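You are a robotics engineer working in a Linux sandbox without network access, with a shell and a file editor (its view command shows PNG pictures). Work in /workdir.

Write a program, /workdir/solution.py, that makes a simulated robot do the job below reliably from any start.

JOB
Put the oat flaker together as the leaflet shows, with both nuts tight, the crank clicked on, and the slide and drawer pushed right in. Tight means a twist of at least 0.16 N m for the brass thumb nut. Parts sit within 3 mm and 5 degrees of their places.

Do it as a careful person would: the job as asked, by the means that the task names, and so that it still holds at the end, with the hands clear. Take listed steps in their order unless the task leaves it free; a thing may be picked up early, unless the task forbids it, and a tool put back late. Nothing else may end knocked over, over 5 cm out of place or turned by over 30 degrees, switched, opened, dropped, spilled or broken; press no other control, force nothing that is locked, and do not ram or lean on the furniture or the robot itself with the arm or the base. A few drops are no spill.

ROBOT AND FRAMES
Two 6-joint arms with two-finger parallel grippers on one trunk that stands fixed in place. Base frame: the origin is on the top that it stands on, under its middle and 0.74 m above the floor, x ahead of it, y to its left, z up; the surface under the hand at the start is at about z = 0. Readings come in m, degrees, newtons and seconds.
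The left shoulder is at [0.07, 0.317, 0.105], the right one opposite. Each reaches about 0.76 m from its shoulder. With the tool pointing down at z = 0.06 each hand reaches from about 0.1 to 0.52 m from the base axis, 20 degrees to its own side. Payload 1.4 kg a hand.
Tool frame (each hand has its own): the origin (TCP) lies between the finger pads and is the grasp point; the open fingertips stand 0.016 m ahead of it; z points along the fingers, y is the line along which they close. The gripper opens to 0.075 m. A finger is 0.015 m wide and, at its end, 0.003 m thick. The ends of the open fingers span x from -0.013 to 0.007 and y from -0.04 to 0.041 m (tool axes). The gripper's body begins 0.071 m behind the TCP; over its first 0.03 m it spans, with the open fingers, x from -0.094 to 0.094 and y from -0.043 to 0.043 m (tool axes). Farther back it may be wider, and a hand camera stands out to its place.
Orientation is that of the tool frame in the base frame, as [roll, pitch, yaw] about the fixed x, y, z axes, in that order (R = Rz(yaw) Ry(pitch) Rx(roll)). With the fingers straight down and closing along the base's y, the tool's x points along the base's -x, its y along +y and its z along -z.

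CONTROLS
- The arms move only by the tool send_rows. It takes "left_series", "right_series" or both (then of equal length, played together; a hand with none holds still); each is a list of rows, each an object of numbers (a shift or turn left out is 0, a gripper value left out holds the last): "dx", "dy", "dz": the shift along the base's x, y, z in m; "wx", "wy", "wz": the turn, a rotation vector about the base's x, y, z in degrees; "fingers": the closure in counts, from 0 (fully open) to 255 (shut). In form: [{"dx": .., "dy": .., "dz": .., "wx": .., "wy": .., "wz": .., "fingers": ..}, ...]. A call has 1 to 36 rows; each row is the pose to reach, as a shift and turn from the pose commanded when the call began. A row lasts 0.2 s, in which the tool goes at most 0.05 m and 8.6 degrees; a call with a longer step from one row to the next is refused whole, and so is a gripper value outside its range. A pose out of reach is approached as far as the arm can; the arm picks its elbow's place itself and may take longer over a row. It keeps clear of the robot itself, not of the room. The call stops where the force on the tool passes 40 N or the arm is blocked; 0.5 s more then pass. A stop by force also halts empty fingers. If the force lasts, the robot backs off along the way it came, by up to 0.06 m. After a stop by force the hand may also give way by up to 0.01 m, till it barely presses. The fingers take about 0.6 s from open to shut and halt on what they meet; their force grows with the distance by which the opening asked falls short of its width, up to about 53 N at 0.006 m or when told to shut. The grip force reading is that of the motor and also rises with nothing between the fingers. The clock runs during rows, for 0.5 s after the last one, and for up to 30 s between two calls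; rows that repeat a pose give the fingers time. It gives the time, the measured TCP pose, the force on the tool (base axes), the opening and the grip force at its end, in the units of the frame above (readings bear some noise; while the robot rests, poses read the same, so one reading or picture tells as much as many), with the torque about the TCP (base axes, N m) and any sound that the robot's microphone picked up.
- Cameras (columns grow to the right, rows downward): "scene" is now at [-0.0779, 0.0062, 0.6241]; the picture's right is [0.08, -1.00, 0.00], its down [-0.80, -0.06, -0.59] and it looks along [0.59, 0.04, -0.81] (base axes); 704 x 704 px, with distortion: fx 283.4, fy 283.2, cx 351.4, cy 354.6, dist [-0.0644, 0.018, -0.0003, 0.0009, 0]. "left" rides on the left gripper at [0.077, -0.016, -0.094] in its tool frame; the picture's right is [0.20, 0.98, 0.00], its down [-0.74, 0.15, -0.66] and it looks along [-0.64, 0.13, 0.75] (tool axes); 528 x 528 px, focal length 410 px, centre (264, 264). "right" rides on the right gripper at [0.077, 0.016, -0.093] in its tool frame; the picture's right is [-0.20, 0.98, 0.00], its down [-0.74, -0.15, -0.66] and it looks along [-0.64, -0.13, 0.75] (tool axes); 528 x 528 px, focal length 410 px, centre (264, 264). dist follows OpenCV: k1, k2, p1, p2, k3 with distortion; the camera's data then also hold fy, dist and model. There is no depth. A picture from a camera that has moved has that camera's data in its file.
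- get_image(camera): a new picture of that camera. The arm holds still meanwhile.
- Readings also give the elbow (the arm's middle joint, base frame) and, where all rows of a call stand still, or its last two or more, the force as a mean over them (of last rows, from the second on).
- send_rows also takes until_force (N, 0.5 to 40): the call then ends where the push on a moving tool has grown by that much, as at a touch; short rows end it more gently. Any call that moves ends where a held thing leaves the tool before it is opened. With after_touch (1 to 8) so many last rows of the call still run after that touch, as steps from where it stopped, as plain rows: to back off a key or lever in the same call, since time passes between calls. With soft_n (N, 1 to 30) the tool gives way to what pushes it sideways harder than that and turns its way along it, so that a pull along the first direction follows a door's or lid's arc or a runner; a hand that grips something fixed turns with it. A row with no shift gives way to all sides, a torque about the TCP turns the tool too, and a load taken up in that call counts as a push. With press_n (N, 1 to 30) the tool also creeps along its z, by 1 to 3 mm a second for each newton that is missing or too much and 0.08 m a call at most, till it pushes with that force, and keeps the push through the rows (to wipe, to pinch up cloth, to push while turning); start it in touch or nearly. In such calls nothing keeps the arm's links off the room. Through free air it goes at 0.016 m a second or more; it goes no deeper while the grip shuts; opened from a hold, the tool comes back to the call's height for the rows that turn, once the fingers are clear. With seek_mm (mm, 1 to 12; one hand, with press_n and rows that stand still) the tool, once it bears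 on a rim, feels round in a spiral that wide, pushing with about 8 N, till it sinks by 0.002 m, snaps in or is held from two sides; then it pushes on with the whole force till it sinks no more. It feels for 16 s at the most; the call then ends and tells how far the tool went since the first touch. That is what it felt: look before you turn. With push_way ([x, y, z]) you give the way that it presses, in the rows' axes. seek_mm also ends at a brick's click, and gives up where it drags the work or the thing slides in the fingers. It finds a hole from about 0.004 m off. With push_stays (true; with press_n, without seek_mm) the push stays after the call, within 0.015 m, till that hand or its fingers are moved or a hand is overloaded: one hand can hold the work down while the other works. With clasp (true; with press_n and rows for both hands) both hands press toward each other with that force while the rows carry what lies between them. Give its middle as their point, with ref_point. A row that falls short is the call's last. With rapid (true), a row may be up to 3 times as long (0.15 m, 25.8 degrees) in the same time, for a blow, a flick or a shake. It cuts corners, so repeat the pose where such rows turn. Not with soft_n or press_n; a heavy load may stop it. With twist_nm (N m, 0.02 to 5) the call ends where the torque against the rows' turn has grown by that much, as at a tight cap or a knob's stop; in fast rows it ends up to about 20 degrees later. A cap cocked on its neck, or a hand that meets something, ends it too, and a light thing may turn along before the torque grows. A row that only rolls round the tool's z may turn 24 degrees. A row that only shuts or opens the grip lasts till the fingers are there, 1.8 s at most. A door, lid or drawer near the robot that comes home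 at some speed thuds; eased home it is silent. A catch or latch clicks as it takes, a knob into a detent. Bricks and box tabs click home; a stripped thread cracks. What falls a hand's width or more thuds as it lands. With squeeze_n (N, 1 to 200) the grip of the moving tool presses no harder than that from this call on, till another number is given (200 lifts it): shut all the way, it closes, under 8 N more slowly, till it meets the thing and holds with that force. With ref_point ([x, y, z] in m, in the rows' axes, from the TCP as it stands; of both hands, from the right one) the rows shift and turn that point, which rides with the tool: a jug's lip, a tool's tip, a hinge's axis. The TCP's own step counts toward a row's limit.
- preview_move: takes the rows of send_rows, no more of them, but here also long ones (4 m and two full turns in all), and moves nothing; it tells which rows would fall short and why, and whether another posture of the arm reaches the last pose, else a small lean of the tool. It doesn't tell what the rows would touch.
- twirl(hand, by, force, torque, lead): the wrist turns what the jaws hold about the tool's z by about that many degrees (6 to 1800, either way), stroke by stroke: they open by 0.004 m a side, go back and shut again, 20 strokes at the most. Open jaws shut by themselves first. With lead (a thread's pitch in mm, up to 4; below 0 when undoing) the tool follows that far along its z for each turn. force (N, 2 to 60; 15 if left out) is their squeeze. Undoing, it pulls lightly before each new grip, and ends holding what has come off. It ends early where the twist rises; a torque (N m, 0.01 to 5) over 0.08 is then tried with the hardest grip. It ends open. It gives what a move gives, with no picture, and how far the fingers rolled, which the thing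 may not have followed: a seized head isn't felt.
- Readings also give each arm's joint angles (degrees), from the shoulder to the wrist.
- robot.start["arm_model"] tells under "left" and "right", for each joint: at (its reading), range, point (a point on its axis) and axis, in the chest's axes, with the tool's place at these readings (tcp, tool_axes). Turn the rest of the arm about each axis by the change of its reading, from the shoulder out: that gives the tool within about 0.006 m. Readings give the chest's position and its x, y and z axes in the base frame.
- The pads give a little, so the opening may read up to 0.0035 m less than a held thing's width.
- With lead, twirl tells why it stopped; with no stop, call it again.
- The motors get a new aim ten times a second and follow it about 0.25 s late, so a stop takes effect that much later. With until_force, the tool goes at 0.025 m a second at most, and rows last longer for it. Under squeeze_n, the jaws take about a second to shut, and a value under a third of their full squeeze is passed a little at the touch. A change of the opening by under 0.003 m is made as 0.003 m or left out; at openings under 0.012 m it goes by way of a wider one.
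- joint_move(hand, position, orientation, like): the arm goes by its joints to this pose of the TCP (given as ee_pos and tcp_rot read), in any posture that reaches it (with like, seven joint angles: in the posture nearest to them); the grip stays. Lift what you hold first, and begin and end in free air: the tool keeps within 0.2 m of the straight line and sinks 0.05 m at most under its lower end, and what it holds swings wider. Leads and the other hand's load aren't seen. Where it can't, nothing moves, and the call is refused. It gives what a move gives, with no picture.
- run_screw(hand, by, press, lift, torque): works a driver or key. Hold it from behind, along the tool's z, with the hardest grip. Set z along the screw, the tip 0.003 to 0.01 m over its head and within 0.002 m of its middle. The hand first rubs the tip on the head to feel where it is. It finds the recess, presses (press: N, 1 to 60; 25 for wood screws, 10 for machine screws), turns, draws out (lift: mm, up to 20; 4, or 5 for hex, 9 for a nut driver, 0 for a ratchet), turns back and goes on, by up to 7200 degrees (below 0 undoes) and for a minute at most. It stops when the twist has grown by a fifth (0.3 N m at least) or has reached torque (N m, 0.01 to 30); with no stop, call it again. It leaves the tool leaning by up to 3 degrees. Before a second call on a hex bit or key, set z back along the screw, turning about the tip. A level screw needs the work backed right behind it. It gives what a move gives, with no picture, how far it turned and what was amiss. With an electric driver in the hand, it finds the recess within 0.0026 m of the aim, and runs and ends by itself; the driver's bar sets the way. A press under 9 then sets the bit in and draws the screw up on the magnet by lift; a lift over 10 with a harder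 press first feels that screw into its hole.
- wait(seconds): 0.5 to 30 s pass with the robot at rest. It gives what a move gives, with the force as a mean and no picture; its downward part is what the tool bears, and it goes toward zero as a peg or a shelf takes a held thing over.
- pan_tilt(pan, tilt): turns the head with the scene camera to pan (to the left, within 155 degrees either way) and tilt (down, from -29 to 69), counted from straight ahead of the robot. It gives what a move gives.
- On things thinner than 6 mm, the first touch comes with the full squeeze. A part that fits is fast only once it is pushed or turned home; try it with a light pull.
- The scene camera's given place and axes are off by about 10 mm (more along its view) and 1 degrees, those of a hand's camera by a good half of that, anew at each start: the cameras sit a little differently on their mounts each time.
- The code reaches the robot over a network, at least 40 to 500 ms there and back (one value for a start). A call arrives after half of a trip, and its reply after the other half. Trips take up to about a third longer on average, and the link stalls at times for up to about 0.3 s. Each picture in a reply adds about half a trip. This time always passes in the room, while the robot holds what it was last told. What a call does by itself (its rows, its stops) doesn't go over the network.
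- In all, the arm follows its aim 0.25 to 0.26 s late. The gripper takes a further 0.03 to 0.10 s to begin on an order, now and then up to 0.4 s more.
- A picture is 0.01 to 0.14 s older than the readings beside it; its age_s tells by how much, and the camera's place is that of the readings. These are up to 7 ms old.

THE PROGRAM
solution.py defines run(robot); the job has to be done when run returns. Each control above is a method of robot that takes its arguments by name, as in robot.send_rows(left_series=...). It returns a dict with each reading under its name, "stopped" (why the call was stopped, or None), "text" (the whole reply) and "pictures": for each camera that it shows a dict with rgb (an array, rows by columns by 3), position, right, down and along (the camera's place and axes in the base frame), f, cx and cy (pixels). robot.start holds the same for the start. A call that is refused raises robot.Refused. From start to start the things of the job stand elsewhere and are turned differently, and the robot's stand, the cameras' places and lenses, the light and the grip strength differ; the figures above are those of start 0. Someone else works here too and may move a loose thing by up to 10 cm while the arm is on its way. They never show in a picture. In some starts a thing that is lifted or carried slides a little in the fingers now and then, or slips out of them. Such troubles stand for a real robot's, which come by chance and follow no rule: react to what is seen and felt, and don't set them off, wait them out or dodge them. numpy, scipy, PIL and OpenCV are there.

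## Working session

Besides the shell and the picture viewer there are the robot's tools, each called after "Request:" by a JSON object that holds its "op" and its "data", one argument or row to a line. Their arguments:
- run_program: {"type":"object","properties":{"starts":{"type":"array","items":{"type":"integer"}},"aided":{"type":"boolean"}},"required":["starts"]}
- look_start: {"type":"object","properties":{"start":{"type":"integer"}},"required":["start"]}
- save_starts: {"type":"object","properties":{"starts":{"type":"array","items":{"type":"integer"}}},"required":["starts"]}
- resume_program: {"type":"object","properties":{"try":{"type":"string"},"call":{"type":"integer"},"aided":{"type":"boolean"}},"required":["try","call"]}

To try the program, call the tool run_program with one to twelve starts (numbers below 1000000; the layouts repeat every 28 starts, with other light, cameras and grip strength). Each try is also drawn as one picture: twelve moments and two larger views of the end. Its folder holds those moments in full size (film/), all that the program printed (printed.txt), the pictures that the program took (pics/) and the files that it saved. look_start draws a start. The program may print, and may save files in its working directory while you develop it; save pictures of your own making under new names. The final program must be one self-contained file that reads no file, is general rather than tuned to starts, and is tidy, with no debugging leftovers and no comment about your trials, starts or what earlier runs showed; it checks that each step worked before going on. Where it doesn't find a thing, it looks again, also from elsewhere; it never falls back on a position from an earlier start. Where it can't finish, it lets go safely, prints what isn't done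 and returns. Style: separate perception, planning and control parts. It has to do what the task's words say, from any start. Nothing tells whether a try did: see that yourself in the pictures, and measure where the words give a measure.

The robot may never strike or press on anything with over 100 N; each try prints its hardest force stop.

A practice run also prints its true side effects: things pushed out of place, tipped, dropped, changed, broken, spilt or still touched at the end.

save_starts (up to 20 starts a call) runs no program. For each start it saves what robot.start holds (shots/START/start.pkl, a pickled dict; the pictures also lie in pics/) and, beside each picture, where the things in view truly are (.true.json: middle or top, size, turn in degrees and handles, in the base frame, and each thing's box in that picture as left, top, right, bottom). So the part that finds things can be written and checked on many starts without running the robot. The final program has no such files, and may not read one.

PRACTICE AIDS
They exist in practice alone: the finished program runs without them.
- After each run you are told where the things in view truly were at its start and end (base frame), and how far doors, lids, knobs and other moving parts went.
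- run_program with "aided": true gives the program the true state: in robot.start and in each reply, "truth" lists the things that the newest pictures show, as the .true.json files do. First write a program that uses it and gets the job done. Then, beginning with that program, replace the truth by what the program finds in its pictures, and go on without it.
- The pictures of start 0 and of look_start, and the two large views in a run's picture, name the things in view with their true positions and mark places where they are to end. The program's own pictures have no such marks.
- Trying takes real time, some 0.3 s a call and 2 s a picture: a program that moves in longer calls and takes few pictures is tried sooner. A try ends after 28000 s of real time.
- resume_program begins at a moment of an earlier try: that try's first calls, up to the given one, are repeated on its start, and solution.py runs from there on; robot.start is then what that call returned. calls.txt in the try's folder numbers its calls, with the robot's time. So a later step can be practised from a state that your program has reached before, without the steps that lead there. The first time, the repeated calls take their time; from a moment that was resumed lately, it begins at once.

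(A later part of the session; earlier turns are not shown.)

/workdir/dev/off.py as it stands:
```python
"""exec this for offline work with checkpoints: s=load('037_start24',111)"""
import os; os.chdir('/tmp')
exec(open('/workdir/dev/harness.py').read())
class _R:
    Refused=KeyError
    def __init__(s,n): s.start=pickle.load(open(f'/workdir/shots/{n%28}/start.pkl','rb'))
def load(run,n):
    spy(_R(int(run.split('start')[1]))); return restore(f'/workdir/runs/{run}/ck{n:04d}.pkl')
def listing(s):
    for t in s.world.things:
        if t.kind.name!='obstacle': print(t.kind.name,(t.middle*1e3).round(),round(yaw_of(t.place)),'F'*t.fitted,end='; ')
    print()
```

```bash
cd /workdir; cat src/h_planning.py
```

```text
# =====================================================================================
# Planning: room around the arms, paths, places to look from, grasps
# =====================================================================================

LINK_SPHERES = np.array([  # link; how far along it and out from it; radius
    (0, 60, 0, 40), (0, 130, 0, 40), (0, 200, 0, 42), (1, 0, 0, 56), (1, 22, 38, 54), (1, 55, 48, 52), (1, 95, 38, 44),
    (1, 135, 28, 44), (1, 175, 18, 44), (1, 215, 9, 46), (2, 0, 0, 48), (2, 35, 40, 40), (2, 74, 0, 40), (2, 74, 40, 40),
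    (2, 74, 68, 38)])
LINK_RADII = LINK_SPHERES[:, 3] * MM


def link_points(links):
    """The centres of the spheres that cover an arm, for rows of its shoulder, elbow, pitch joint and wrist."""
    along = np.diff(links, axis=1)
    along /= np.linalg.norm(along, axis=2, keepdims=True)
    across = np.cross(along[:, :1], along[:, 1:2])
    out = np.cross(along, across / np.maximum(np.linalg.norm(across, axis=2, keepdims=True), 1e-9))
    k = LINK_SPHERES[:, 0]
    return links[:, k] + MM * (LINK_SPHERES[:, 1:2] * along[:, k] + LINK_SPHERES[:, 2:3] * out[:, k])


def placed_points(poses, spheres):
    return np.einsum("nij,sj->nsi", poses[:, :3, :3], spheres[:, :3]) + poses[:, None, :3, 3]


class Space:
    """The room that one arm has: the table, all things but the skipped ones, and the other arm.

    The robot itself keeps its hands well away from its own body; the guarded spheres of the hand and the
    posts are a rough stand-in for that, and the caution is added to them.
    """

    FAR = 0.06
    GUARDED = np.array([(-20, 0, -50, 127), (94, 0, -74, 76), (-65, 0, -117, 134)]) * MM

    def __init__(self, world, arm, skip=(), alone=False, caution=0.0):
        self.arm, self.kin, self.caution = arm, arm.kin, caution
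        self.bodies = [(thing.shape, inverse(thing.pose), thing.middle) for thing in world.things
                       if thing.holder is not arm and thing not in skip]
        other = world.other(arm)
        T, links = other.kin.chain(other.joints)
        feet = [(*a.kin.mount[:2, 3], z, 0.06) for a in world.arms for z in (0.02, 0.09)]
        spheres = other.spheres()[other.spheres()[:, 3] > 0.003]
        self.balls = np.array(feet) if alone else np.vstack([
            feet, np.c_[link_points(links)[0], LINK_RADII], np.c_[placed_points(T, spheres)[0], spheres[:, 3]]])
        self.posts = [(a.kin.mount[:3, 3], 0.088 * Z, 0.0) for a in world.arms]
        self.posts += [(-0.095 * X, 0.7 * Z, -0.005), (0 * X, 0.072 * Z, -0.024)]
        if not alone:
            self.posts.append((links[0, 0], links[0, 1] - links[0, 0], -0.015))

    def guard_gap(self, poses):
        points, gaps = placed_points(poses, self.GUARDED), []
        for foot, span, radius in self.posts:
            nearest = foot + np.clip((points - foot) @ span / (span @ span), 0, 1)[..., None] * span
            gaps.append(np.linalg.norm(points - nearest, axis=2) - self.GUARDED[:, 3] - radius)
        return np.min(gaps, axis=(0, 2)) - self.caution

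    def distance(self, points, radii):
        """The least gap for each row of spheres."""
        flat, radii = points.reshape(-1, 3), np.tile(radii, len(points))
        gap = np.minimum(flat[:, 2] - radii, self.FAR)
        tree = cKDTree(flat, balanced_tree=False, compact_nodes=False)
        for shape, back, middle in self.bodies:
            near = np.array(tree.query_ball_point(middle, shape.radius + 2 * self.FAR), int)
            local = apply(back, flat[near])
            beyond = np.maximum(np.maximum(shape.low - local, local - shape.high), 0)
            close = np.sqrt((beyond * beyond).sum(1)) - radii[near] < gap[near]
            near = near[close]
            gap[near] = np.minimum(gap[near], shape.distance(local[close]) - radii[near])
        low, high = flat.min(0) - 2 * self.FAR, flat.max(0) + 2 * self.FAR
        for ball in self.balls[((self.balls[:, :3] > low - 0.06) & (self.balls[:, :3] < high + 0.06)).all(1)]:
            away = flat - ball[:3]
            gap = np.minimum(gap, np.sqrt((away * away).sum(1)) - radii - ball[3])
        return gap.reshape(len(points), -1).min(1)

    def gaps(self, joints, spheres):
        """For each row of joints, the least gap that the arm has with these spheres for its hand, and its guard gap."""
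        T, links = self.kin.chain(joints)
        hand, arm = placed_points(T, spheres), link_points(links)
        gap = self.distance(np.concatenate([hand, arm[:, 2:]], 1), np.r_[spheres[:, 3], LINK_RADII[2:]])
        for k in range(4):
            lengths = np.linalg.norm(hand - arm[:, k, None], axis=2)
            gap = np.minimum(gap, (lengths - spheres[:, 3]).min(1) - LINK_RADII[k])
        return np.c_[gap, self.guard_gap(T)]

    def room(self, joints, spheres):
        """The two gaps in one figure, in which a small guard gap is a drawback but no bar."""
        gap, guard = self.gaps(joints, spheres).T
        return np.minimum(gap, np.interp(guard, [-0.1, -0.04, 0, 0.025, 0.07], [-0.01, 0.0005, 0.002, 0.01, self.FAR]))


class PathPlanner:
    """Finds joint paths for one arm, whose hand and load are given as spheres in the tool frame."""

    def __init__(self, space, spheres):
        self.space, self.kin, self.spheres = space, space.kin, spheres
        self.random = np.random.default_rng(0)

    def gaps(self, joints):
        return self.space.gaps(joints, self.spheres)

    @staticmethod
    def _line(a, b):
        return a + (b - a) * np.linspace(0, 1, int(np.abs((b - a) * [1, 1, 1, 0.7, 0.6, 0.4]).max() / 1.5) + 2)[:, None]

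    def path(self, start, goal, margin):
        """Joint rows from start to goal that keep the margin, save where they leave and arrive."""
        ends = np.array([start, goal])
        end_gaps, end_tips = self.gaps(ends) - 0.003, self.kin.chain(ends)[0][:, :3, 3]
        caution = np.array([0, self.space.caution])

        def clear(rows):
            away = np.linalg.norm(self.kin.chain(rows)[0][:, None, :3, 3] - end_tips, axis=2)
            near_ends = (end_gaps + (0.2 + 8 * caution) * away[..., None]).min(1)
            return (self.gaps(rows) >= np.minimum([margin, margin + 0.014], near_ends)).all(1)

        def free(a, b):
            rows = self._line(a, b)
            return clear(rows[1::5]).all() and clear(rows).all()

        if free(start, goal):
            return self._line(start, goal)
        points = self._via_points(start, goal)
        route = self._shortest([start, goal, *points[clear(points)]], free)
        return None if route is None else np.vstack([self._line(a, b) for a, b in zip(route, route[1:])])

    def _via_points(self, start, goal):
        found = []
        for q in (start, goal):
            T = self.kin.tool_pose(q)
            ways = (-T[:3, 2], Z, -X, X, Y, -Y)
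            joints, slack = self.kin.solve([pose(d * way) @ T for way in ways for d in (0.02, 0.05, 0.1)])
            found += list(joints[slack > 0])
        for part in np.linspace(0, 1, 5):
            q = start + part * (goal - start)
            found += [q - [0, up, bend, 0, 0, 0] for up, bend in ((8, 8), (15, 5), (5, 20), (20, 25), (35, 10), (25, -15))]
            found += list(q + self.random.normal([0, -12, -12, 0, 0, 0], [15, 15, 15, 15, 10, 10], (5, 6)))
        found = np.clip(found, self.kin.low + 2, self.kin.high - 2)
        found[:, 2] = np.maximum(found[:, 2], 32)
        return found

    @staticmethod
    def _shortest(nodes, free):
        """Cheapest route from node 0 to node 1; edges are only tested when a route needs them."""
        nodes = np.array(nodes)
        cost = np.linalg.norm((nodes[:, None] - nodes) * [1, 1, 1, 0.6, 0.6, 0.4], axis=2) + 5
        tested = set()
        for _ in range(300):
            total, before = dijkstra(cost, indices=0, return_predecessors=True)
            if not np.isfinite(total[1]):
                return None
            route = [1]
            while route[-1] != 0:
                route.append(before[route[-1]])
            for edge in zip(route, route[1:]):
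                if edge not in tested and not free(nodes[edge[0]], nodes[edge[1]]):
                    cost[edge] = cost[edge[::-1]] = 0
                    break
                tested.update((edge, edge[::-1]))
            else:
                return nodes[route[::-1]]
        return None


VIEW_TURNS = np.array([turn(Z, yaw) @ turn(Y, -pitch) @ turn(X, lean) @ FINGERS_DOWN for yaw in range(-180, 180, 15)
                       for pitch in range(-30, 61, 10) for lean in range(-45, 46, 15)])


def viewpoints(world, arm, target, distance, elevation, azimuth=None, room=0.02, skip=(), limit=3):
    """Tool poses from which the hand's camera sees the target, the best first.

    The camera should look down by the elevation and, if one is given, toward the azimuth.
    """
    ranges = distance * np.array([1.0, 1.15, 1.35])
    poses = np.repeat(VIEW_TURNS, len(ranges), axis=0)
    ranges = np.tile(ranges, len(VIEW_TURNS))
    sight = poses[:, :3, :3] @ arm.camera[:3, :3] @ unit([0, -0.17, 1])
    eyes = target - sight * ranges[:, None]
    poses[:, :3, 3] = eyes - poses[:, :3, :3] @ arm.camera[:3, 3]
    q, slack = arm.kin.solve(poses)
    cost = np.abs(np.degrees(np.arcsin(-sight[:, 2])) - elevation) + 60 * (ranges / distance - 1)
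    cost += 0.04 * np.abs(q - arm.joints).sum(1) + 0.1 * np.abs(q[:, 4] - 90)
    if azimuth is not None:
        cost += 0.7 * np.abs(wrap(np.degrees(np.arctan2(sight[:, 1], sight[:, 0])) - azimuth))
    order = np.flatnonzero(slack > 3)
    order = order[np.argsort(cost[order])]
    space, spheres, found = Space(world, arm), arm.spheres(), []
    hiding = Space(world, arm, skip, alone=True)
    for batch in np.array_split(order, max(1, len(order) // 25)):
        if len(batch) == 0 or len(found) >= limit:
            break
        batch = batch[space.room(q[batch], spheres) > room]
        for i in batch:
            line = eyes[i] + np.linspace(0, 0.88, 25)[:, None] * (target - eyes[i])
            if len(found) < limit and hiding.distance(line[None], np.zeros(len(line)))[0] > 0.004:
                found.append(poses[i])
    return found


def paced(kin, joints, room):
    """Thins a dense joint path out to rows of one time step each, shorter where there is little room."""
    poses = kin.chain(joints)[0]
    moves = np.diff(poses[:, :3, 3], axis=0)
    turned = Rotation.from_matrix(poses[1:, :3, :3] @ poses[:-1, :3, :3].transpose(0, 2, 1)).magnitude()
    lengths = np.maximum(np.linalg.norm(moves, axis=1), 0.33 * turned)
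    time = np.r_[0, np.cumsum(lengths / np.clip(0.012 + 0.9 * np.minimum(room[1:], room[:-1]), 0.012, 0.044) + 1e-9)]
    ticks = np.linspace(0, time[-1], int(time[-1]) + 2)[1:]
    return np.stack([np.interp(ticks, time, column) for column in joints.T], 1)


class Stop:
    """A pose of a thing where it is taken or left.

    way is the shift that takes the thing or the open hand clear of there, and gap is how far each finger opens.
    The route lists poses that the thing passes through in the hand, the farthest first, and the mouth
    is a point that the hand's camera should see from the first of them.
    """

    def __init__(self, place, way, gap, route=None, mouth=None):
        self.place, self.way, self.gap, self.mouth = place, np.asarray(way, float), gap, mouth
        self.route = route or [pose(way) @ place]

    def admits(self, tools):
        return np.ones(len(tools), bool)

    def backed_off(self, tools, part=1.0):
        """Tool poses moved along the way, save that an open hand goes backward instead of across its fingers."""
        across = (tools[..., :3, 1] @ self.way)[..., None]
        ways = self.way - across * tools[..., :3, 1] - np.abs(across) * tools[..., :3, 2]
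        moved = np.array(tools)
        moved[..., :3, 3] += part * norm(self.way) * ways / np.linalg.norm(ways, axis=-1, keepdims=True)
        return moved


Move = collections.namedtuple("Move", "arm grasp source target")


def table_stop(thing, place):
    height = np.ptp(apply(place, thing.shape.corners)[:, 2])
    return Stop(place, Z * (0.012 + min(height, 0.022)), 0.006)


class Grasping:
    """Rates the grasps of one thing, for one arm."""

    def __init__(self, world, arm, thing):
        self.arm, self.kind = arm, thing.kind
        self.space = Space(world, arm, [thing], alone=True)
        self.known = {}

    def costs(self, stop):
        """What each grasp costs at a stop, as far as is known; infinite where it cannot be done."""
        if stop not in self.known:
            tools = stop.place @ self.kind.grasps
            q, slack = self.arm.kin.solve(tools)
            camera = tools[:, 2] @ self.arm.nominal_camera[:, 3]
            guard = self.space.guard_gap(tools)
            able = (slack > 2.5) & (camera > 0.022) & (guard > -0.04) & stop.admits(tools)
            for T in self.arm.refused:
                able &= (np.abs(tools - T)[:, :3] * [4, 4, 4, 22]).max(axis=(1, 2)) > 1
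            for poses in [place @ self.kind.grasps for place in stop.route] + [stop.backed_off(tools)]:
                slack[able] = np.minimum(slack[able], self.arm.kin.solve(poses[able])[1])
                able &= slack > 2.5
            lean = np.degrees(np.arccos(np.clip(-tools[:, 2, 2], -1, 1)))
            cost = self.kind.costs / 2 + 0.3 * np.maximum(10 - slack, 0) + 0.02 * np.abs(q[:, 4] - 90) + 0.03 * lean
            cost += 20 * max(0.0, norm((stop.place - self.arm.kin.mount)[:2, 3]) - 0.42) + 200 * np.maximum(-guard, 0)
            if stop.mouth is not None:
                cameras = stop.route[0] @ self.kind.grasps @ self.arm.nominal_camera
                sight = stop.mouth - cameras[:, :3, 3]
                cost += 6 * ((sight * cameras[:, :3, 2]).sum(1) < 0.8 * np.linalg.norm(sight, axis=1))
            self.known[stop] = np.where(able, cost, np.inf), set()
        return self.known[stop][0]

    def check(self, stop, grasp):
        """Adds the cost for want of room to one grasp; tells whether that was still to do."""
        costs, checked = self.known[stop]
        if grasp in checked:
            return False
        checked.add(grasp)
        tool = stop.place @ self.kind.grasps[grasp]
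        joints = self.arm.kin.solve([stop.backed_off(tool, part) for part in (0, 0.3, 0.6, 1)])[0]
        room = self.space.room(joints, self.arm.spheres(self.kind.widths[grasp] + 2 * stop.gap)).min()
        if room > 0 and len(stop.route) > 1:
            joints = self.arm.kin.solve(np.array(stop.route) @ self.kind.grasps[grasp])[0]
            room = min(room, self.space.room(joints, self.arm.spheres(self.kind.widths[grasp])).min())
        costs[grasp] += np.inf if room < 0.0005 else 1500 * max(0.003 - room, 0) + 150 * max(0.01 - room, 0)
        return True

    def able(self, stop, grasps=None):
        """Whether any of the grasps can be done at a stop."""
        costs = self.costs(stop)
        for grasp in np.argsort(costs) if grasps is None else grasps:
            if np.isfinite(costs[grasp]):
                self.check(stop, grasp)
                if np.isfinite(costs[grasp]):
                    return True
        return False


def cheapest_moves(graspings, source, targets, halts=(), limit=np.inf, direct=True):
    """The cheapest chain of moves from the source to a target, by way of halts on the table; or None."""
    if not targets or not any(grasping.able(source) for grasping in graspings):
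        return None
    stops = [source, *halts, *targets]
    first_target, size = 1 + len(halts), len(graspings[0].kind.grasps)

    def row(k):
        return np.concatenate([grasping.costs(stops[k]) for grasping in graspings])

    costs = np.array([row(k) for k in range(len(stops))])
    links = np.array([(costs + costs[k]).min(1) for k in range(len(stops))]) + 10
    for _ in range(1200):
        links[first_target:] = np.inf
        links[0, first_target:] += 0 if direct else np.inf
        total, before = dijkstra(links, indices=0, return_predecessors=True)
        chain = [first_target + int(np.argmin(total[first_target:]))]
        if not total[chain[0]] < limit:
            return None
        while chain[0] != 0:
            chain.insert(0, before[chain[0]])
        moves, changed = [], set()
        for a, b in zip(chain, chain[1:]):
            which, grasp = divmod(int(np.argmin(costs[a] + costs[b])), size)
            moves.append(Move(graspings[which].arm, grasp, stops[a], stops[b]))
            changed.update(k for k in (a, b) if graspings[which].check(stops[k], grasp))
        if not changed:
            return moves
        for k in changed:
            costs[k] = row(k)
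            links[k] = links[:, k] = (costs + costs[k]).min(1) + 10
    return None


def free_spots(world, thing, count, shunned):
    """Points on the table, within easy reach and apart from each other and the shunned ones, where a thing has room."""
    spots = np.array([(x, y, 0.0) for x in np.arange(0.14, 0.47, 0.02) for y in np.arange(-0.5, 0.51, 0.02)])
    for point in shunned:
        spots = spots[np.linalg.norm((spots - point)[:, :2], axis=1) > 0.15 + thing.shape.radius]
    others = [other for other in world.things if other is not thing]
    others += [obstacle(world.frame.place, (-100, 70), (-155, -80), (0, 130))]
    room = np.min([other.distance(spots + z * Z) for other in others for z in (0.005, 0.05, 0.1)], 0) - thing.shape.radius
    reach = np.array([np.linalg.norm(spots - arm.kin.mount[:3, 3], axis=1) for arm in world.arms])
    merit = np.minimum(room, 0.08) - 0.5 * np.abs(reach.min(0) - 0.3) + 0.03 * (reach.max(0) < 0.42)
    merit[(room < 0.012) | (reach.min(0) < 0.2)] = -np.inf
    chosen = []
    while len(chosen) < count and np.isfinite(merit.max()):
        chosen.append(spots[np.argmax(merit)])
        merit[np.linalg.norm(spots - chosen[-1], axis=1) < 0.1] = -np.inf
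    return chosen


def table_halts(world, thing, poses, shunned=()):
    """Stops on the table for a thing that is to lie in one of these ways."""
    return [table_stop(thing, thing.kind.at(spot, yaw, lying)) for spot in free_spots(world, thing, 6, shunned)
            for lying in poses for yaw in thing.kind.yaws(lying, 22.5)]


def toppling_poses(thing):
    """Poses, short of a quarter turn from a tumbled thing's, from which it falls into one that is nearer to upright."""
    kind, up = thing.kind, thing.place[2, :3]
    poses = {tuple(T[2, :3].round()): T for T in (lying @ alike for lying in kind.lying for alike in kind.alike)}
    return [on_table(kind.shape, T @ turn(np.cross(up, T[2, :3]), 20)) for T in poses.values()
            if abs(up @ T[2, :3]) < 0.5 and (T[2, :3] - up) @ kind.lying[0][2, :3] > 0.5]


def plan_moves(world, thing, targets):
    """Moves that bring a loose thing to a target, setting it down on the way if need be, or else begin to right it."""
    graspings = [Grasping(world, arm, thing) for arm in world.arms]
    source, toppling = table_stop(thing, thing.place), toppling_poses(thing)
    return (cheapest_moves(graspings, source, targets, limit=26)
            or cheapest_moves(graspings, source, targets, table_halts(world, thing, thing.kind.halting))
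            or cheapest_moves(graspings, source, table_halts(world, thing, toppling)))


def plan_removal(world, thing, point):
    """The move that sets a loose thing down well away from a point, as a list; or None."""
    graspings = [Grasping(world, arm, thing) for arm in world.arms]
    halts = table_halts(world, thing, thing.kind.lying[:1], shunned=[point])
    return cheapest_moves(graspings, table_stop(thing, thing.place), halts)


def blockers(world, thing, targets):
    """The loose parts, lightest first, but for any one of which a thing could be taken to a target."""
    near = [other for other in world.movable() if 0 < norm(other.middle - thing.middle) < other.shape.radius + 0.15]
    for other in sorted(near, key=lambda each: WEIGHTS[each.kind.name]):
        world.things.remove(other)
        moves = plan_moves(world, thing, targets)
        world.things.append(other)
        if moves:
            yield other


def shoves(world, thing):
    """Pushes along the table that leave a thing easier to grasp, the best first: where they begin, and their strokes."""
    graspings = [Grasping(world, arm, thing) for arm in world.arms]
    points = np.maximum(apply(thing.place, thing.shape.spheres[:, :3]), [-1, -1, 0.004])
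    spots, rated = np.array(free_spots(world, thing, 6, ())), []
    for way in (T[:3, 0] for T in turns(Z, 22.5)):
        start = thing.middle * [1, 1, 0] + 0.008 * Z + way * (((points - thing.middle) @ way).min() - 0.012)
        for length in (0.015, 0.03, 0.05, 0.08):
            if graspings[0].space.distance(points[None] + length * way, np.zeros(len(points)))[0] < 0.001:
                break
            stops = [table_stop(thing, spun(thing, yaw, length * way)) for yaw in (-30, 0, 30)]
            ease = sum(any(grasping.able(stop) for grasping in graspings) for stop in stops)
            remote = np.linalg.norm(spots - thing.middle - length * way, axis=1).min(initial=1)
            rated.append((ease - 5 * remote, start, (length + 0.01) * way))
    return [row[1:] for row in sorted(rated, key=lambda row: -row[0])]


def plan_retaking(world, thing, seat):
    """Moves that take a part which sits badly and put it into its seat anew; or None."""
    graspings = [Grasping(world, arm, thing) for arm in world.arms]
    return cheapest_moves(graspings, Stop(thing.place, seat.way, seat.gap), [seat])


def stops_in_reach(world, thing, stops):
    """The stops that a held thing can be taken to as it is held, the best first."""
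    grasping = Grasping(world, thing.holder, thing)
    return sorted((stop for stop in stops if grasping.able(stop, [thing.grasp])),
                  key=lambda stop: grasping.costs(stop)[thing.grasp])


def turning_strokes(world, nut, step=8):
    """The arm, and its tool poses in the nut's frame, for the longest clockwise stroke round a nut."""
    best = (-np.inf, None, None)
    for arm in world.arms:
        space = Space(world, arm, [nut], alone=True)
        outward = np.degrees(np.arctan2(*(nut.middle - arm.kin.mount[:3, 3])[1::-1])) - yaw_of(nut.place)
        for lean in (10, 15, 20, 25, 30, 35):
            grasp = shift(z=0.008) @ turn(Y, -lean) @ FINGERS_DOWN @ shift(z=-FINGERTIP)
            tools = np.array([turn(Z, outward - angle) @ grasp for angle in np.arange(-7, 8) * step])
            joints, slack = arm.kin.solve(nut.place @ tools)
            able = (slack > 4) & (space.room(joints, arm.spheres(0.034)) > 0.002)
            runs, count = ndimage.label(able)
            if count:
                tools = tools[runs == np.argmax(np.bincount(runs[able]))]
                best = max(best, (len(tools) * step - lean, arm, tools), key=lambda row: row[0])
    return best[1:]


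def in_the_way(world, zone, places, but):
    """The loose parts that a shape would come close to in any of some poses."""
    points = placed_points(np.array(places), zone.spheres).reshape(-1, 3)
    return [thing for thing in world.movable() if thing is not but and thing.distance(points).min() < 0.008]


PUSH_POINT = np.array([0.001, 0, FINGERTIP])
PUSH_TURNS = np.array([turn(Z, yaw) @ turn(Y, -pitch) @ FINGERS_DOWN @ turn(Z, roll) for yaw in range(-180, 180, 15)
                       for pitch in range(5, 91, 10) for roll in range(-180, 180, 30)])


def pushing_poses(world, thing, point, stroke, way, most):
    """Arms with their tool poses from which shut fingertips can push a point of a thing by the stroke; the best first.

    The hand comes from as far off as the way says, and slants against the stroke by so much at the most.
    """
    slant = np.degrees(np.arccos(np.clip(PUSH_TURNS[:, :3, 2] @ unit(stroke), -1, 1)))
    tools, slant = pose(point) @ PUSH_TURNS[slant <= most] @ pose(-PUSH_POINT), slant[slant <= most]
    found = []
    for arm in world.arms:
        spheres, able, cost = arm.spheres(0), np.arange(len(tools)), slant.copy()
        around, pushed = Space(world, arm, [thing], alone=True), spheres[spheres[:, 2] < 0.005]
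        for step in (0 * stroke, stroke, stroke / 2, way):
            joints, slack = arm.kin.solve(pose(step) @ tools[able])
            able, joints = able[slack > 5], joints[slack > 5]
            if len(able):
                room = around.room(joints, spheres)
                own = placed_points(inverse(thing.pose) @ tools[able], pushed)
                own = (thing.shape.distance(own.reshape(-1, 3)).reshape(len(able), -1) - pushed[:, 3]).min(1)
                cost[able] += 800 * np.maximum(0.012 - room, 0) + 0.5 * np.maximum(12 - slack[slack > 5], 0)
                able = able[(room > 0.003) & (own > 0.002)]
        found += [(cost[k], arm, tools[k]) for k in able]
    return [row[1:] for row in sorted(found, key=lambda row: row[0])[:3]]
```

```bash
cd /workdir; cat src/e_world.py; cat src/h_seats.py; cat /tmp/t.py; cat dev/loader.py dev/full.py
```

```text
# =====================================================================================
# The world: the kinds of part, the ways to hold them, and where everything is believed to be
# =====================================================================================

FINGERTIP = 0.016


def pinches(centre, closing, width, depths, cost=0.0, along=None, leans=range(-180, 180, 10)):
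    """Grasps that close along one axis, with the fingertips reaching so many mm past the centre.

    Gives rows of (tool pose in the part's frame, width, cost), one for each lean about the closing
    axis, counted from the direction given as along.
    """
    closing = unit(closing)
    if along is None:
        along = -Z if abs(closing[2]) < 0.5 else X
    rows = []
    for lean, depth, side in itertools.product(leans, depths, BOTH):
        z = turn(closing, lean)[:3, :3] @ along
        rotation = np.stack([np.cross(side * closing, z), side * closing, z], 1)
        position = np.array(centre) * MM + z * (depth * MM - FINGERTIP)
        rows.append((pose(position, rotation), width * MM, cost + 0.5 * (depths[0] - depth)))
    return rows


def turns(axis, step, period=360):
    return [turn(axis, angle) for angle in np.arange(0, period, step)]


def fingers_fit(shape, grasp, width):
    spheres = hand_spheres(int(width / MM) + 5, 0)
    return (shape.distance(apply(grasp, spheres[:, :3])) > spheres[:, 3]).all()


def on_table(shape, T):
    return lifted(T, -apply(T, shape.corners)[:, 2].min())


class Kind:
    """A sort of thing.

    lying lists the turns in which it can rest on the table, the usual one first, and it is set down in
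    the first so many of them; alike lists the turns that leave it looking the same; the tint is its redness
    and yellowness against the table's.  What is set out facing the robot is turned from it by the angle
    named facing at the most.
    """

    def __init__(self, name, shape, count=1, tint=None, lying=(np.eye(4),), halting=1, alike=(np.eye(4),), grasps=(),
                 facing=180):
        self.name, self.shape, self.count, self.tint = name, shape, count, tint
        self.alike, self.facing = list(alike), facing
        self.lying = [on_table(shape, T) for T in lying]
        self.halting = self.lying[:halting]
        grasps = [row for row in grasps if fingers_fit(shape, *row[:2])]
        self.grasps, self.widths, self.costs = (np.array([row[k] for row in grasps]) for k in range(3))

    def yaws(self, place, step, most=180):
        """The turns about the upright that make a difference to a thing that lies so."""
        up = place[2, :3]
        yaws = np.arange(0, 360 / sum(up @ T[:3, :3] @ up > 0.99 for T in self.alike), step)
        return yaws[np.abs(wrap(yaws)) <= most]

    def at(self, spot, yaw, lying):
        """The pose in which its middle is over a spot on the table."""
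        place = turn(Z, yaw) @ lying
        return shift(*(spot - apply(place, self.shape.middle))[:2]) @ place


def roller_grasps():
    return [row for spin in turns(Y, 15) for y in (-12, 0, 12) for row in
            pinches((0, y, 0), spin[:3, 0], 30, [5], abs(y) / 6, -spin[:3, 2], range(-40, 41, 20))]


def round_grasps(height, width, depths):
    return [row for spin in turns(Z, 15, 180) for row in
            pinches((0, 0, height), spin[:3, 0], width, depths, leans=range(-60, 61, 10))]


def hopper_grasps():
    return [row for side in turns(Z, 90) for row in
            pinches(side[:3, :3] @ [57.25, 0, 100], side[:3, 0], 5.9, [5.5], leans=range(-60, 61, 10))]


def drawer_grasps():
    leans = range(-60, 61, 10)
    sides = [row for side in BOTH for x, cost in ((20, 0), (45, 1)) for row in
             pinches((x, 35.85 * side, 40), Y, 4.7, [8], cost, leans=leans)]
    ends = [row for x, width in ((-2.1, 11.5), (87.85, 4.7)) for row in
            pinches((x, 0, 46), X, width, [8, 4], 1, leans=leans)]
    return sides + ends


def crank_grasps():
    plate = [row for side in BOTH for row in pinches((0, -16.7, -35), Y, 6, [4], 1, side * X, range(-50, 51, 10))]
    handle = [row for y, cost in ((-58, 0), (-42, 1)) for row in pinches((0, y, -75), Z, 19.2, [6], cost)]
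    return plate + handle + pinches((0, -11, 0), X, 20, [5], along=Y, leans=range(-45, 46, 5))


HALF_TURNS = turns(Z, 180)
WEIGHTS = {"bush": 0.4, "short roller": 2.8, "long roller": 2.9, "guard": 0.2, "clamp": 0.5, "nut": 0.5, "crank": 0.8,
           "hopper": 2.2, "slide": 0.6, "drawer": 0.95, "lid": 1.2}
KINDS = {kind.name: kind for kind in (
    Kind("leaflet", LEAFLET, tint=(0.21, -0.02), facing=30), Kind("frame", FRAME, tint=(0.48, 0.22), facing=60),
    Kind("hopper", HOPPER, tint=(0.56, 0.24), grasps=hopper_grasps()),
    Kind("bowl", BOWL, tint=(0.2, -0.06), alike=turns(Z, 15)),
    Kind("drawer", DRAWER, tint=(0.54, 0.2), grasps=drawer_grasps()),
    Kind("lid", LID, tint=(0.54, 0.09), alike=turns(Z, 90), grasps=round_grasps(29, 25.8, [8])),
    Kind("roller rest", REST), Kind("guard block", GUARD_BLOCK, alike=HALF_TURNS),
    Kind("long roller", LONG_ROLLER, alike=turns(Y, 15), grasps=roller_grasps()),
    Kind("short roller", SHORT_ROLLER, alike=[flip @ spin for flip in HALF_TURNS for spin in turns(Y, 15)],
         grasps=roller_grasps()),
    Kind("guard", GUARD, 2, alike=HALF_TURNS, halting=0,
         grasps=pinches((0, 0, 50), X, 3.8, [7, 4], leans=range(-60, 61, 10))),
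    Kind("slide", SLIDE, tint=(0.21, -0.05), grasps=pinches((-8.5, 0, 10), Y, 28.8, [4], leans=range(-60, 61, 10))),
    Kind("clamp", CLAMP, 2, (0.22, -0.11), alike=HALF_TURNS, lying=[np.eye(4), turn(X, 180), turn(X, 90)],
         grasps=pinches((0, 0, 10), Y, 24, [5, 3]) + pinches((0, 0, 8.5), X, 62, [4], 5)),
    Kind("crank", CRANK, tint=(0.42, -0.02), grasps=crank_grasps(), facing=60,
         lying=[turn(Y, -90), turn(X, -79.2), turn(Y, 90)], halting=2),
    Kind("nut", NUT, 2, (0.75, 0.56), alike=turns(Z, 15), lying=[np.eye(4), turn(X, 90)],
         grasps=round_grasps(9, 23.8, [4])),
    Kind("bush", BUSH, 4, (1.04, 0.35), alike=HALF_TURNS,
         grasps=pinches((0, 0, 10), Y, 30.8, [5.5, 3.5]) + pinches((0, 0, 13), X, 19, [4], 4),
         lying=[np.eye(4), turn(X, 180), turn(Y, 90), turn(X, 90)]))}
STANDS = {
    "full roller rest": (("roller rest", np.eye(4)), ("long roller", shift(-0.0313, 0, 0.024)),
                         ("short roller", shift(0.0313, 0, 0.024))),
    "full guard block": (("guard block", np.eye(4)), ("guard", shift(-0.024, 0, 0.005)), ("guard", shift(0.024, 0, 0.005)))}
KINDS.update({name: Kind(name, merged([(KINDS[member].shape, T) for member, T in STANDS[name]]), tint=(0.25, -0.03), **more)
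              for name, more in zip(STANDS, ({"facing": 60}, {"alike": HALF_TURNS}))})
STOOD = {member: name for name, members in STANDS.items() for member, _ in members}
SET_OUT = [kind for kind in KINDS.values() if kind.name not in STOOD]


class Thing:
    """One thing in the room.  While an arm holds it, its pose follows from that arm's."""

    def __init__(self, kind, place):
        self.kind, self.shape = kind, kind.shape
        self.place, self.fitted, self.tumbled = place, False, False
        self.holder = self.grasp = self.grip = self.grasped = self.width = None

    @property
    def pose(self):
        return self.place if self.holder is None else self.holder.pose @ self.grip

    @property
    def middle(self):
        return apply(self.pose, self.shape.middle)

    @property
    def dropped(self):
        return self.holder.opening < 0.5 * self.width

    @property
    def top(self):
        return apply(self.pose, self.shape.corners)[:, 2].max()

    def distance(self, points):
        return self.shape.distance(apply(inverse(self.pose), points))


def obstacle(place, xs, ys, zs):
    return Thing(Kind("obstacle", Shape([block(xs, ys, zs, 0)])), place)


class World:
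    """The frame, the other things and the two arms."""

    def __init__(self, arms):
        self.arms = arms
        self.forget()

    def forget(self):
        """Strikes off everything but the robot's own trunk, mast and plates."""
        self.frame, self.table, self.lost = None, None, []
        self.things = [obstacle(np.eye(4), (-50, 50), (-50, 50), (0, 50)),
                       obstacle(np.eye(4), (-110, 25), (-25, 25), (0, 700))]
        self.things += [obstacle(arm.nominal.mount, (-38, 38), (-102, 102), (0, 2)) for arm in self.arms]

    def add(self, name, place):
        self.things.append(Thing(KINDS[name], place))
        return self.things[-1]

    def lose(self, thing):
        """Strikes a thing off that is not where it was thought to be."""
        self.lost.append(thing)
        self.things.remove(thing)

    def unpack(self, stand):
        """Counts a stand and the parts on it as separate things from now on."""
        self.things.remove(stand)
        for name, T in STANDS[stand.kind.name]:
            self.add(name, stand.place @ T)

    def missing(self, kind):
        return len(self.named(kind.name)) < kind.count

    def taken(self, point, but):
        """Whether a point lies in some other thing."""
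        return any(norm(point - thing.middle) < 0.012 or thing.distance(point[None])[0] < 0.002
                   for thing in self.things if thing is not but)

    def named(self, name):
        return [thing for thing in self.things if thing.kind.name == name]

    def loose(self, name):
        return [thing for thing in self.named(name) if not thing.fitted]

    def movable(self):
        """The loose parts that may be put elsewhere for a while."""
        return [thing for name in WEIGHTS if name not in STOOD for thing in self.loose(name)]

    def other(self, arm):
        return self.arms[1] if arm is self.arms[0] else self.arms[0]

    def load(self, arm):
        return next((thing for thing in self.things if thing.holder is arm), None)
# =====================================================================================
# Planning: the places of the parts in the flaker, and the ways into them
# =====================================================================================

AXLE_HEIGHT, CLAMP_TOP, GUARD_TOP = SLOT_FLOOR + 9.6, CHEEK_TOP + 17, GROOVE_FLOOR + 60
THREAD_LENGTH, THREAD_PITCH = 6.5, 1.0


class Seat(Stop):
    """The place of a part, given in millimetres in the axes of the base that takes it, and the way into it.

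    The part goes in by the depth along inward.  The entry lists shifts, and turns about its leading edge,
    from the pose in which that edge is at the mouth: the first, which is reached from the standoff, hovers
    over it, and the last is well in.  A part that stays behind that by more than the lag has caught on the
    rim.  The hand lets go where the part is still out by so much.  The view gives the distance, elevation
    and azimuth from which a seat is best seen; if there is one, the free hand looks on from there.  A part
    that is seen to be within the slack of its place sits in it.
    """

    def __init__(self, base, origin, alike, inward, depth, edge, entry, out=0, way=(0, 0, 30), gap=3, push=0.0, view=None,
                 slack=2.4, standoff=None, lag=None):
        self.base, self.axes, self.edge = base, base.place[:3, :3], apply(base.place, np.add(origin, edge) * MM)
        self.inward, self.depth, self.entry = self.axes @ inward, depth * MM, np.array(entry, float)
        self.home, self.push, self.view = base.place @ pose(np.array(origin) * MM) @ alike, push, view
        self.play, self.slack, self.mouth = max(1.4 * out, 2 * push) * MM, slack * MM, self.edge - self.depth * self.inward
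        self.lag = lag * MM if lag else 0.4 * (self.depth - self.out(self.at(self.entry[-1])))
        standoff = self.axes @ (-12 * inward if standoff is None else standoff) * MM
        route = [pose(standoff) @ self.at(self.entry[0]), self.at(self.entry[2]), self.at(self.entry[-1])]
        super().__init__(self.out_by(out * MM), self.axes @ way * MM, gap * MM, route, self.mouth)

    def out_by(self, length):
        return pose(-length * self.inward) @ self.home

    def at(self, row):
        moved = self.mouth + self.axes @ row[:3] * MM
        return pose(moved) @ turn(self.axes @ row[3:], 1.0) @ pose(-self.edge) @ self.home

    def out(self, place):
        """How far the leading edge of a part in this pose still has to go."""
        return (self.edge - apply(place @ inverse(self.home), self.edge)) @ self.inward

    def resting(self, _place):
        """The pose at home that is nearest to the given one."""
        return self.home

    def guesses(self, believed):
        """Poses in which a part may have come to rest that was let go in the given one."""
        outs = sorted(np.arange(0, self.depth + 0.002, 0.004), key=lambda out: abs(out - self.out(believed)))
        return [believed] + [self.out_by(out) for out in outs[:8]]

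    def holds(self, thing, out=0.0):
        """Whether a part sits as it should, if need be short of home by up to the given length."""
        place = pose(-np.clip(self.out(thing.place), 0, out) * self.inward) @ self.resting(thing.place)
        off = norm(thing.middle - apply(place, thing.shape.middle))
        return off < self.slack + 0.05 * out and norm(difference(place, thing.place)[3:]) < 4 + 40 * out


class Axle(Seat):
    """The crank's seat, in which it is free to swing."""

    def admits(self, tools):
        """Only a hand that is behind the hub can push hard enough."""
        return (tools[:, :3, 2] @ self.inward > 0.7) & (np.linalg.norm(tools[:, :3, 3] - self.edge, axis=1) < 0.04)

    def swung(self, angle):
        return pose(self.edge) @ pose(rotation=self.axes) @ turn(Y, angle)

    def swing(self, place):
        return np.degrees(np.arctan2(*(self.axes.T @ place[:3, 2])[[0, 2]]))

    def resting(self, place):
        return self.swung(self.swing(place))

    def guesses(self, believed):
        return [self.swung(angle) for angle in sorted(range(-48, 49, 6), key=abs)] + [believed]


def slot_entry(inward, side, tilt, offset, weave):
    """Dips one edge into a slot, sweeps it to the wall on that side, weaves along it and sets the part straight."""
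    rows = [(-offset, -4, 0, 1), (-offset, 0, 0, 1), (-offset, 2.6, 0, 1), (-offset / 2, 2.8, 0, 1), (0.5, 3, 0, 1),
            (3.5, 3.2, 0, 1), (4, 3.4, 0.6, 1), (4, 3.6, 1, 1), (4, 3.8, 0, 1), (4, 4, -1, 0.9), (4, 5, 0, 0.7),
            (4, 6.5, 0.4, 0.5), (3, 8.5, -0.3, 0.3), (2, 10.5, 0, 0.15)]
    across = np.cross(side, inward)
    return [np.r_[side * sweep + inward * into + across * weave * off, across * tilt * part]
            for sweep, into, off, part in rows]


def corner_entry(inward, sides, tilts, offsets, deep, scales):
    """Dips one corner in, sweeps it into the corner of the hole, and takes out the second tilt, then the first.

    The third tilt, about the way in, keeps the far corner off the wall till it has dipped in as well.
    """
    rows = np.array([(0, 0, -4, 1, 1, 1), (0, 0, 0, 1, 1, 1), (0, 0, 2.5, 1, 1, 1), (0, 0, 3, 1, 1, 1),
                     (3, 3, 3.3, 1, 1, 1), (4, 4, 3.6, 1, 0.65, 0.85), (4, 4, 3.8, 1, 0.3, 0.7), (4, 3, 4, 1, -0.1, 0.5),
                     (4, 2, 4.5, 0.8, -0.2, 0), (4, 0, 5.5, 0.6, 0, 0), (3, -1, 7, 0.4, 0, 0), (2, 1, 9, 0.2, 0, 0),
                     (1, 0, 12, 0.05, 0, 0), (0, 0, 15, 0, 0, 0)])
    shifts = np.minimum(rows[:, :3] * scales, [np.inf, np.inf, deep])
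    shifts[:3, :2] -= offsets
    axes = np.vstack([np.cross(sides, inward), np.cross(sides[1], sides[0])])
    return np.c_[shifts @ np.vstack([sides, inward]), rows[:, 3:] * tilts @ axes]


def peg_entry(inward, side, tilt, deep):
    """Hooks the low rim of a hole over a peg, draws it against the peg from that side and sets the part straight."""
    rows = [(1.5, -4, 1), (1.5, -1, 1), (1.5, 1, 1), (1, 2.2, 1), (-1.5, 2.6, 1), (-4, 3, 1), (-5, 3.5, 0.8),
            (-4, 4.5, 0.5), (-2, 0.7 * deep, 0.25), (0, deep, 0)]
    return [np.r_[side * sweep + inward * into, np.cross(side, inward) * tilt * part] for sweep, into, part in rows]


def straight_entry(inward, deep):
    return [np.r_[inward * into, 0, 0, 0] for into in (-4, 0, deep / 3, 2 * deep / 3, deep)]


def bush_seats(frame, end, side):
    return [Seat(frame, (end * SLOT_X, side * STUD_Y, SLOT_FLOOR), alike, -Z, CHEEK_TOP - SLOT_FLOOR, 8 * end * X,
                 slot_entry(-Z, end * X, 18, 4.5, 5)) for alike in HALF_TURNS]


def roller_seats(frame, end, name):
    return [Seat(frame, (end * SLOT_X, 0, AXLE_HEIGHT), alike, -Z, CHEEK_TOP - AXLE_HEIGHT + 14, (0, 34, -15),
                 slot_entry(-Z, Y, 5, 2.5, 0) + straight_entry(-Z, 24)[-2:], gap=2, slack=5.5)
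            for alike in KINDS[name].alike]


def guard_seats(frame, end):
    return [Seat(frame, (end * GROOVE_X, 0, GROOVE_FLOOR), alike, -Z, CHEEK_TOP - GROOVE_FLOOR, (-1.9, 43.5 * side, 0),
                 corner_entry(-Z, (-X, side * Y), (24, 6, 2.2), (3.3, 1.8), 15, (1, 1, 1.35)), gap=2, slack=4)
            for alike in HALF_TURNS for side in BOTH]


def block_seats(block):
    """The places of the guards in the block that they come in."""
    return [Seat(block, T[:3, 3] / MM, alike, -Z, 12.7, (-1.9 * side, 0, 0), slot_entry(-Z, -side * X, 20, 1.9, 0), gap=2)
            for _, T in STANDS["full guard block"][1:] for alike in HALF_TURNS for side in BOTH]


def clamp_seats(frame, side):
    return [Seat(frame, (0, side * STUD_Y, CHEEK_TOP), alike, -Z, STUD_TOP - CHEEK_TOP, (0, 0, 0), peg_entry(-Z, -X, 12, 9))
            for alike in HALF_TURNS]


def nut_seats(frame, side):
    return [Seat(frame, (0, side * STUD_Y, CLAMP_TOP), alike, -Z, STUD_TOP - CLAMP_TOP, (0, 0, 0), straight_entry(-Z, 7),
                 out=THREAD_LENGTH, gap=4) for alike in KINDS["nut"].alike]


def crank_seats(frame):
    return [Axle(frame, (-SLOT_X, -80, AXLE_HEIGHT), np.eye(4), Y, 12, (0, 0, 0), peg_entry(Y, Z, 10, 9), way=(0, -22, 12),
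                 gap=4, push=2.0, slack=4.5)]


def hopper_seats(frame):
    return [Seat(frame, (0, 0, GUARD_TOP), np.eye(4), -Z, 31, (0, 0, -6), straight_entry(-Z, 33), way=(0, 0, 22), gap=5,
                 view=(0.2, 15, 45), lag=6.5)]


def slide_seats(hopper):
    return [Seat(hopper, (-HOPPER_FRONT, 0, MOUTH[0] + 0.4), np.eye(4), X, 78.2, (78.2, 25.5 * side, 0),
                 corner_entry(X, (-Z, side * Y), (12, 6, 0), (1.5, 1.8), 7, (0.8, 0.6, 1)), out=40, way=(-15, 0, 20),
                 view=(0.17, 20, 50)) for side in BOTH]


def drawer_seats(frame):
    return [Seat(frame, (-CHEEK_END, 0, BASE_TOP + 0.7), np.eye(4), X, 90.2, (90.2, 38.2 * side, 0),
                 np.array(slot_entry(X, side * Y, 8, 4, 0)) * [2, 1, 1, 1, 1, 1] + [0, 0, 3, 0, 0, 0], out=48,
                 way=(0, 0, 18), gap=5, view=(0.2, 25, 45), standoff=(-4, 0, 12)) for side in BOTH]


def lid_seats(hopper):
    return [Seat(hopper, (0, 0, HOPPER_TOP), alike, -Z, 6, (-53.2, 53.2 * side, -6),
                 corner_entry(-Z, (-X, side * Y), (4, 3, 0), (2, 2), 8, (0.5, 0.5, 1)), way=(-15, 0, 15),
                 view=(0.22, 5, 45))
            for alike in KINDS["lid"].alike for side in BOTH]
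exec(open('/workdir/dev/off.py').read())
import sys
s=load(sys.argv[1],int(sys.argv[2])); listing(s)
a=s.right; d=json.load(open('/workdir/runs/056_start63/pics/922_right.json'))
T=camera_pose(d)@inverse(a.nominal_camera); q,sl=a.nominal.solve(T); q=q[0]; print(q,sl,T[:3,3])
a.aim=q; a.read_pose=T; a.opening=0.075; a.correction[:]=0
l=s.left; l.aim=np.array(ASIDE,float); l.read_pose=l.nominal.tool_pose(l.aim)
lid=s.world.named('lid')[0]; lid.place=lid.kind.at(np.array([.464,-.536,0]),0,lid.kind.lying[0])
for opening in (None,0.075):
  for caution in (0,0.02):
    p=PathPlanner(Space(s.world,a,caution=caution),s.carried_spheres(a,opening)); print('gaps',p.gaps(q[None])*1e3)
    t=time.time(); rows,_=s.path(a,np.array(ASIDE,float)*[-1,1,1,1,1,1],opening,caution); print(opening,caution,None if rows is None else len(rows),time.time()-t)
exec(open('/workdir/dev/exp1.py').read())
exec(open('/workdir/dev/harness.py').read())
def run(robot):
    go(DevJob(spy(robot)))
    import resource; log('mem',resource.getrusage(resource.RUSAGE_SELF).ru_maxrss//1024)
```

```bash
cd /workdir; time python3 /tmp/t.py 049_start55 823 2>&1 | tail -30; cat dev/ed.py; cat dev/harness.py
```

```text
slide [333. -99. 168.] 1 F; clamp [ 342. -150.  135.] -179 F; clamp [341. -47. 135.] -179 F; frame [334. -99.  79.] 1 ; nut [ 343. -150.  155.] 46 F; lid [ 465. -383.   19.] 9 ; bush [ 327. -150.  119.] -179 F; nut [342. -47. 155.] 1 F; bush [ 358. -150.  119.] -179 F; bush [357. -47. 118.] -179 F; hopper [343. -99. 189.] 1 F; bush [326. -47. 118.] -179 F; drawer [322. -99.  47.] 1 F; leaflet [658. 201. 132.] -4 ; crank [ 327. -216.   80.] 1 F; bowl [ 677. -642.   37.] 2 ; roller rest [456. 166.  12.] 15 ; long roller [ 326. -105.  117.] 1 F; short roller [358. -98. 117.] 1 F; guard block [230. 234.   9.]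 -6 ; guard [304. -99. 109.] 1 F; guard [380. -98. 109.] 1 F; 
[ 69.67 -25.96 139.97  34.44 127.09 -27.24] [35.03] [ 0.25 -0.13  0.11]
gaps [[13.19 75.53]]
None 0 29 4.310598850250244
gaps [[13.19 55.53]]
None 0.02 29 4.597360849380493
gaps [[13.19 75.53]]
0.075 0 29 4.321799993515015
gaps [[13.19 55.53]]
0.075 0.02 29 4.358073949813843
def sub(f,a,b):
    f='/workdir/src/'+[x for x in __import__('os').listdir('/workdir/src') if x.startswith(f)][0]
    s=open(f).read(); assert s.count(a)==1,(f,a,s.count(a)); open(f,'w').write(s.replace(a,b))
def span(f,a,b,new):
    """replace from a up to (not including) b; b=None: to the end"""
    f='/workdir/src/'+[x for x in __import__('os').listdir('/workdir/src') if x.startswith(f)][0]
    s=open(f).read(); assert s.count(a)==1,(f,a,s.count(a)); i=s.index(a); j=len(s) if b is None else s.index(b,i+1); open(f,'w').write(s[:i]+new+s[j:])
"""development only: loads src, logs, checkpoints, overlays"""
import os
os.environ['OMP_NUM_THREADS']=os.environ['OPENBLAS_NUM_THREADS']='1'
import glob, pickle, time, sys, json, traceback, io
for _f in sorted(glob.glob('/workdir/src/*.py')): exec(compile(open(_f).read(),_f,'exec'))
cv2.setNumThreads(1)
np.set_printoptions(precision=2,suppress=True,linewidth=170)
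_log=open('log.txt','a',buffering=1); T0=time.time(); U=np.array([1e3,1e3,1e3,1,1,1])
class Spy:
    def __init__(s,robot,n=0): s._r=robot; s.start=robot.start; s.n=n; s.Refused=robot.Refused; s.t=0; s.last_truth=[]; s.keep(robot.start)
    def keep(s,r):
        s.t=r.get('t',s.t)
        if r.get('truth'): s.last_truth=r['truth']
    def __getattr__(s,name):
        f=getattr(s._r,name)
        def g(**k):
            r=f(**k); s.n+=1; s.keep(r); s.last=r
            extra={a:b for a,b in k.items() if 'series' not in a and a!='camera'}
            if name=='preview_move': return r
            if r.get('stopped') or 'out of reach' in r.get('text','') or 'sound' in r.get('text','').lower() or VERBOSE and extra: log('  call',name,extra,'stopped:',r.get('stopped'),'|',' / '.join(l for l in r['text'].split('\n') if not l.startswith(('left_','right_','chest','head','t:','truth','left joints','right joints')))[:500])
            odd={a:b for a,b in r.items() if not a.startswith(('left_','right_','chest','head pan','truth','left joints','right joints')) and a not in ('t','text','pictures','stopped','taken','stops so far') and not a.startswith('stopped in') and 'out of reach' not in a}
            if odd and name!='preview_move': log('  ODD',name,str(odd)[:300])
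            return r
        return g
SPY=None; VERBOSE=False
def log(*a):
    print('[%d %.0fs r%.0f c%.0f]'%(SPY.n,SPY.t,time.time()-T0,time.process_time()) if SPY else '',*a,file=_log)
def overlay(items,size=None,gamma=0.75):
    pic=items[0][0]; pts=[pic.project(apply(T,sh.points[visible_edges(pic,sh,T,o)])) for _,sh,T,o in items]
    k=1.5; box=np.array([0,0,pic.size])
    if size and len(pts[0]):
        lo,hi=pts[0].min(0),pts[0].max(0); w=max((hi-lo).max()*1.5+30,160); box=np.array([*((lo+hi)/2-w/2),w]); k=size/w
    n=size or int(box[2]*k); M=np.array([[k,0,-box[0]*k],[0,k,-box[1]*k]])
    im=(255*(np.clip(cv2.warpAffine(pic.rgb,M,(n,n),flags=cv2.INTER_CUBIC),0,255)/255)**gamma).astype(np.uint8)
    for P,c in zip(pts,[(0,255,0),(0,255,255),(255,255,0),(255,0,255)]*9):
        for p in (P-box[:2])*k: cv2.circle(im,(int(p[0]*8),int(p[1]*8)),6,c,-1,cv2.LINE_AA,3)
    return im[::-1,::-1].copy() if pic.size==528 else im
def show(adj,name,size=None):
    items=adj.fit.items
    for i,pic in enumerate(dict.fromkeys(it[0] for it in items)):
        cv2.imwrite('o%04d_%s%s.jpg'%(SPY.n,name.replace(' ','_'),'_b'*i),overlay([it for it in items if it[0] is pic],size)[...,::-1])
    log('  fit',name,' '.join('%s %.2f/%d'%(t.kind.name,adj.support[t],adj.count[t]) for t in adj.things),'x',(adj.fit.x.reshape(-1,6)*U).round(1).tolist())
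class _P(pickle.Pickler):
    def persistent_id(s,o):
        if isinstance(o,Spy): return ('robot',)
        if isinstance(o,Kind) and KINDS.get(o.name) is o: return ('kind',o.name)
        if isinstance(o,Shape):
            for k in KINDS.values():
                if k.shape is o: return ('shape',k.name)
        if isinstance(o,type(log)) and globals().get(o.__name__) is o: return ('class',o.__name__)
        if isinstance(o,type) and globals().get(o.__name__) is o and o.__module__ not in sys.builtin_module_names and o.__name__ in OWN: return ('class',o.__name__)
class _U(pickle.Unpickler):
    def persistent_load(s,p): return {'robot':lambda:SPY,'kind':lambda:KINDS[p[1]],'shape':lambda:KINDS[p[1]].shape,'class':lambda:globals()[p[1]]}[p[0]]()
import re
OWN={'DevJob'}|{m for _f in glob.glob('/workdir/src/*.py') for m in re.findall(r'^class (\w+)',open(_f).read(),re.M)}
def checkpoint(job,name=''):
    with open('ck%04d.pkl'%SPY.n,'wb') as f: _P(f).dump(job)
    log('CHECKPOINT',name)
def restore(path,cls=None):
    SPY.n=int(path[-8:-4]); job=_U(open(path,'rb')).load()
    if cls: job.__class__=cls
    job.__dict__.setdefault('random',np.random.default_rng(0))
    for a in job.arms: a.__dict__.setdefault('refused',[]); a.__dict__.setdefault('trend',a.heading.copy())
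    return job
def keep(pic,name):
    if pic is not None: cv2.imwrite('o%04d_%s.jpg'%(SPY.n,name),(255*(pic.rgb[::-1,::-1,::-1]/255)**.7).astype(np.uint8),[1,97])
def start_number(): return int(re.findall(r'start(\d+)',os.getcwd())[0])
def spy(robot):
    global SPY; SPY=Spy(robot); return SPY
NAMES={'bronze bush':'bush','long roller':'long roller','short roller':'short roller','clear guard':'guard','bearing clamp':'clamp','oat hopper':'hopper','feed slide':'slide','hopper lid':'lid','flake drawer':'drawer','brass thumb nut':'nut','flaker crank':'crank'}
def truth_in_frame(job,name):
    F=inverse(job.world.frame.place)
    return [((apply(F,t['centre'])*1e3).round(1).tolist(),round(t['yaw']),t['tilt']) for t in getattr(SPY,'last_truth',[]) if NAMES.get(t['name'])==name]
class DevJob(Job):
    until=None
    def survey(s):
        if s.world.frame is None:
            Job.survey(s); log('frame',s.world.frame.place[:2,3]*1e3,yaw_of(s.world.frame.place)); checkpoint(s,'calibrated')
    def persist(s,step):
        if step.done: return
        if step.title==s.until: raise KeyboardInterrupt('stop')
        Job.persist(s,step); checkpoint(s,step.title)
def go(s):
    try: s.run()
    except (Exception,KeyboardInterrupt): log(traceback.format_exc())
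def ck(run,title):
    d='/workdir/runs/%s_start%d'%(run,start_number())
    n=int([l for l in open(d+'/log.txt') if 'CHECKPOINT '+title in l][0][1:].split()[0]); return '%s/ck%04d.pkl'%(d,n)
real	0m19.272s
user	0m19.092s
sys	0m0.108s
```

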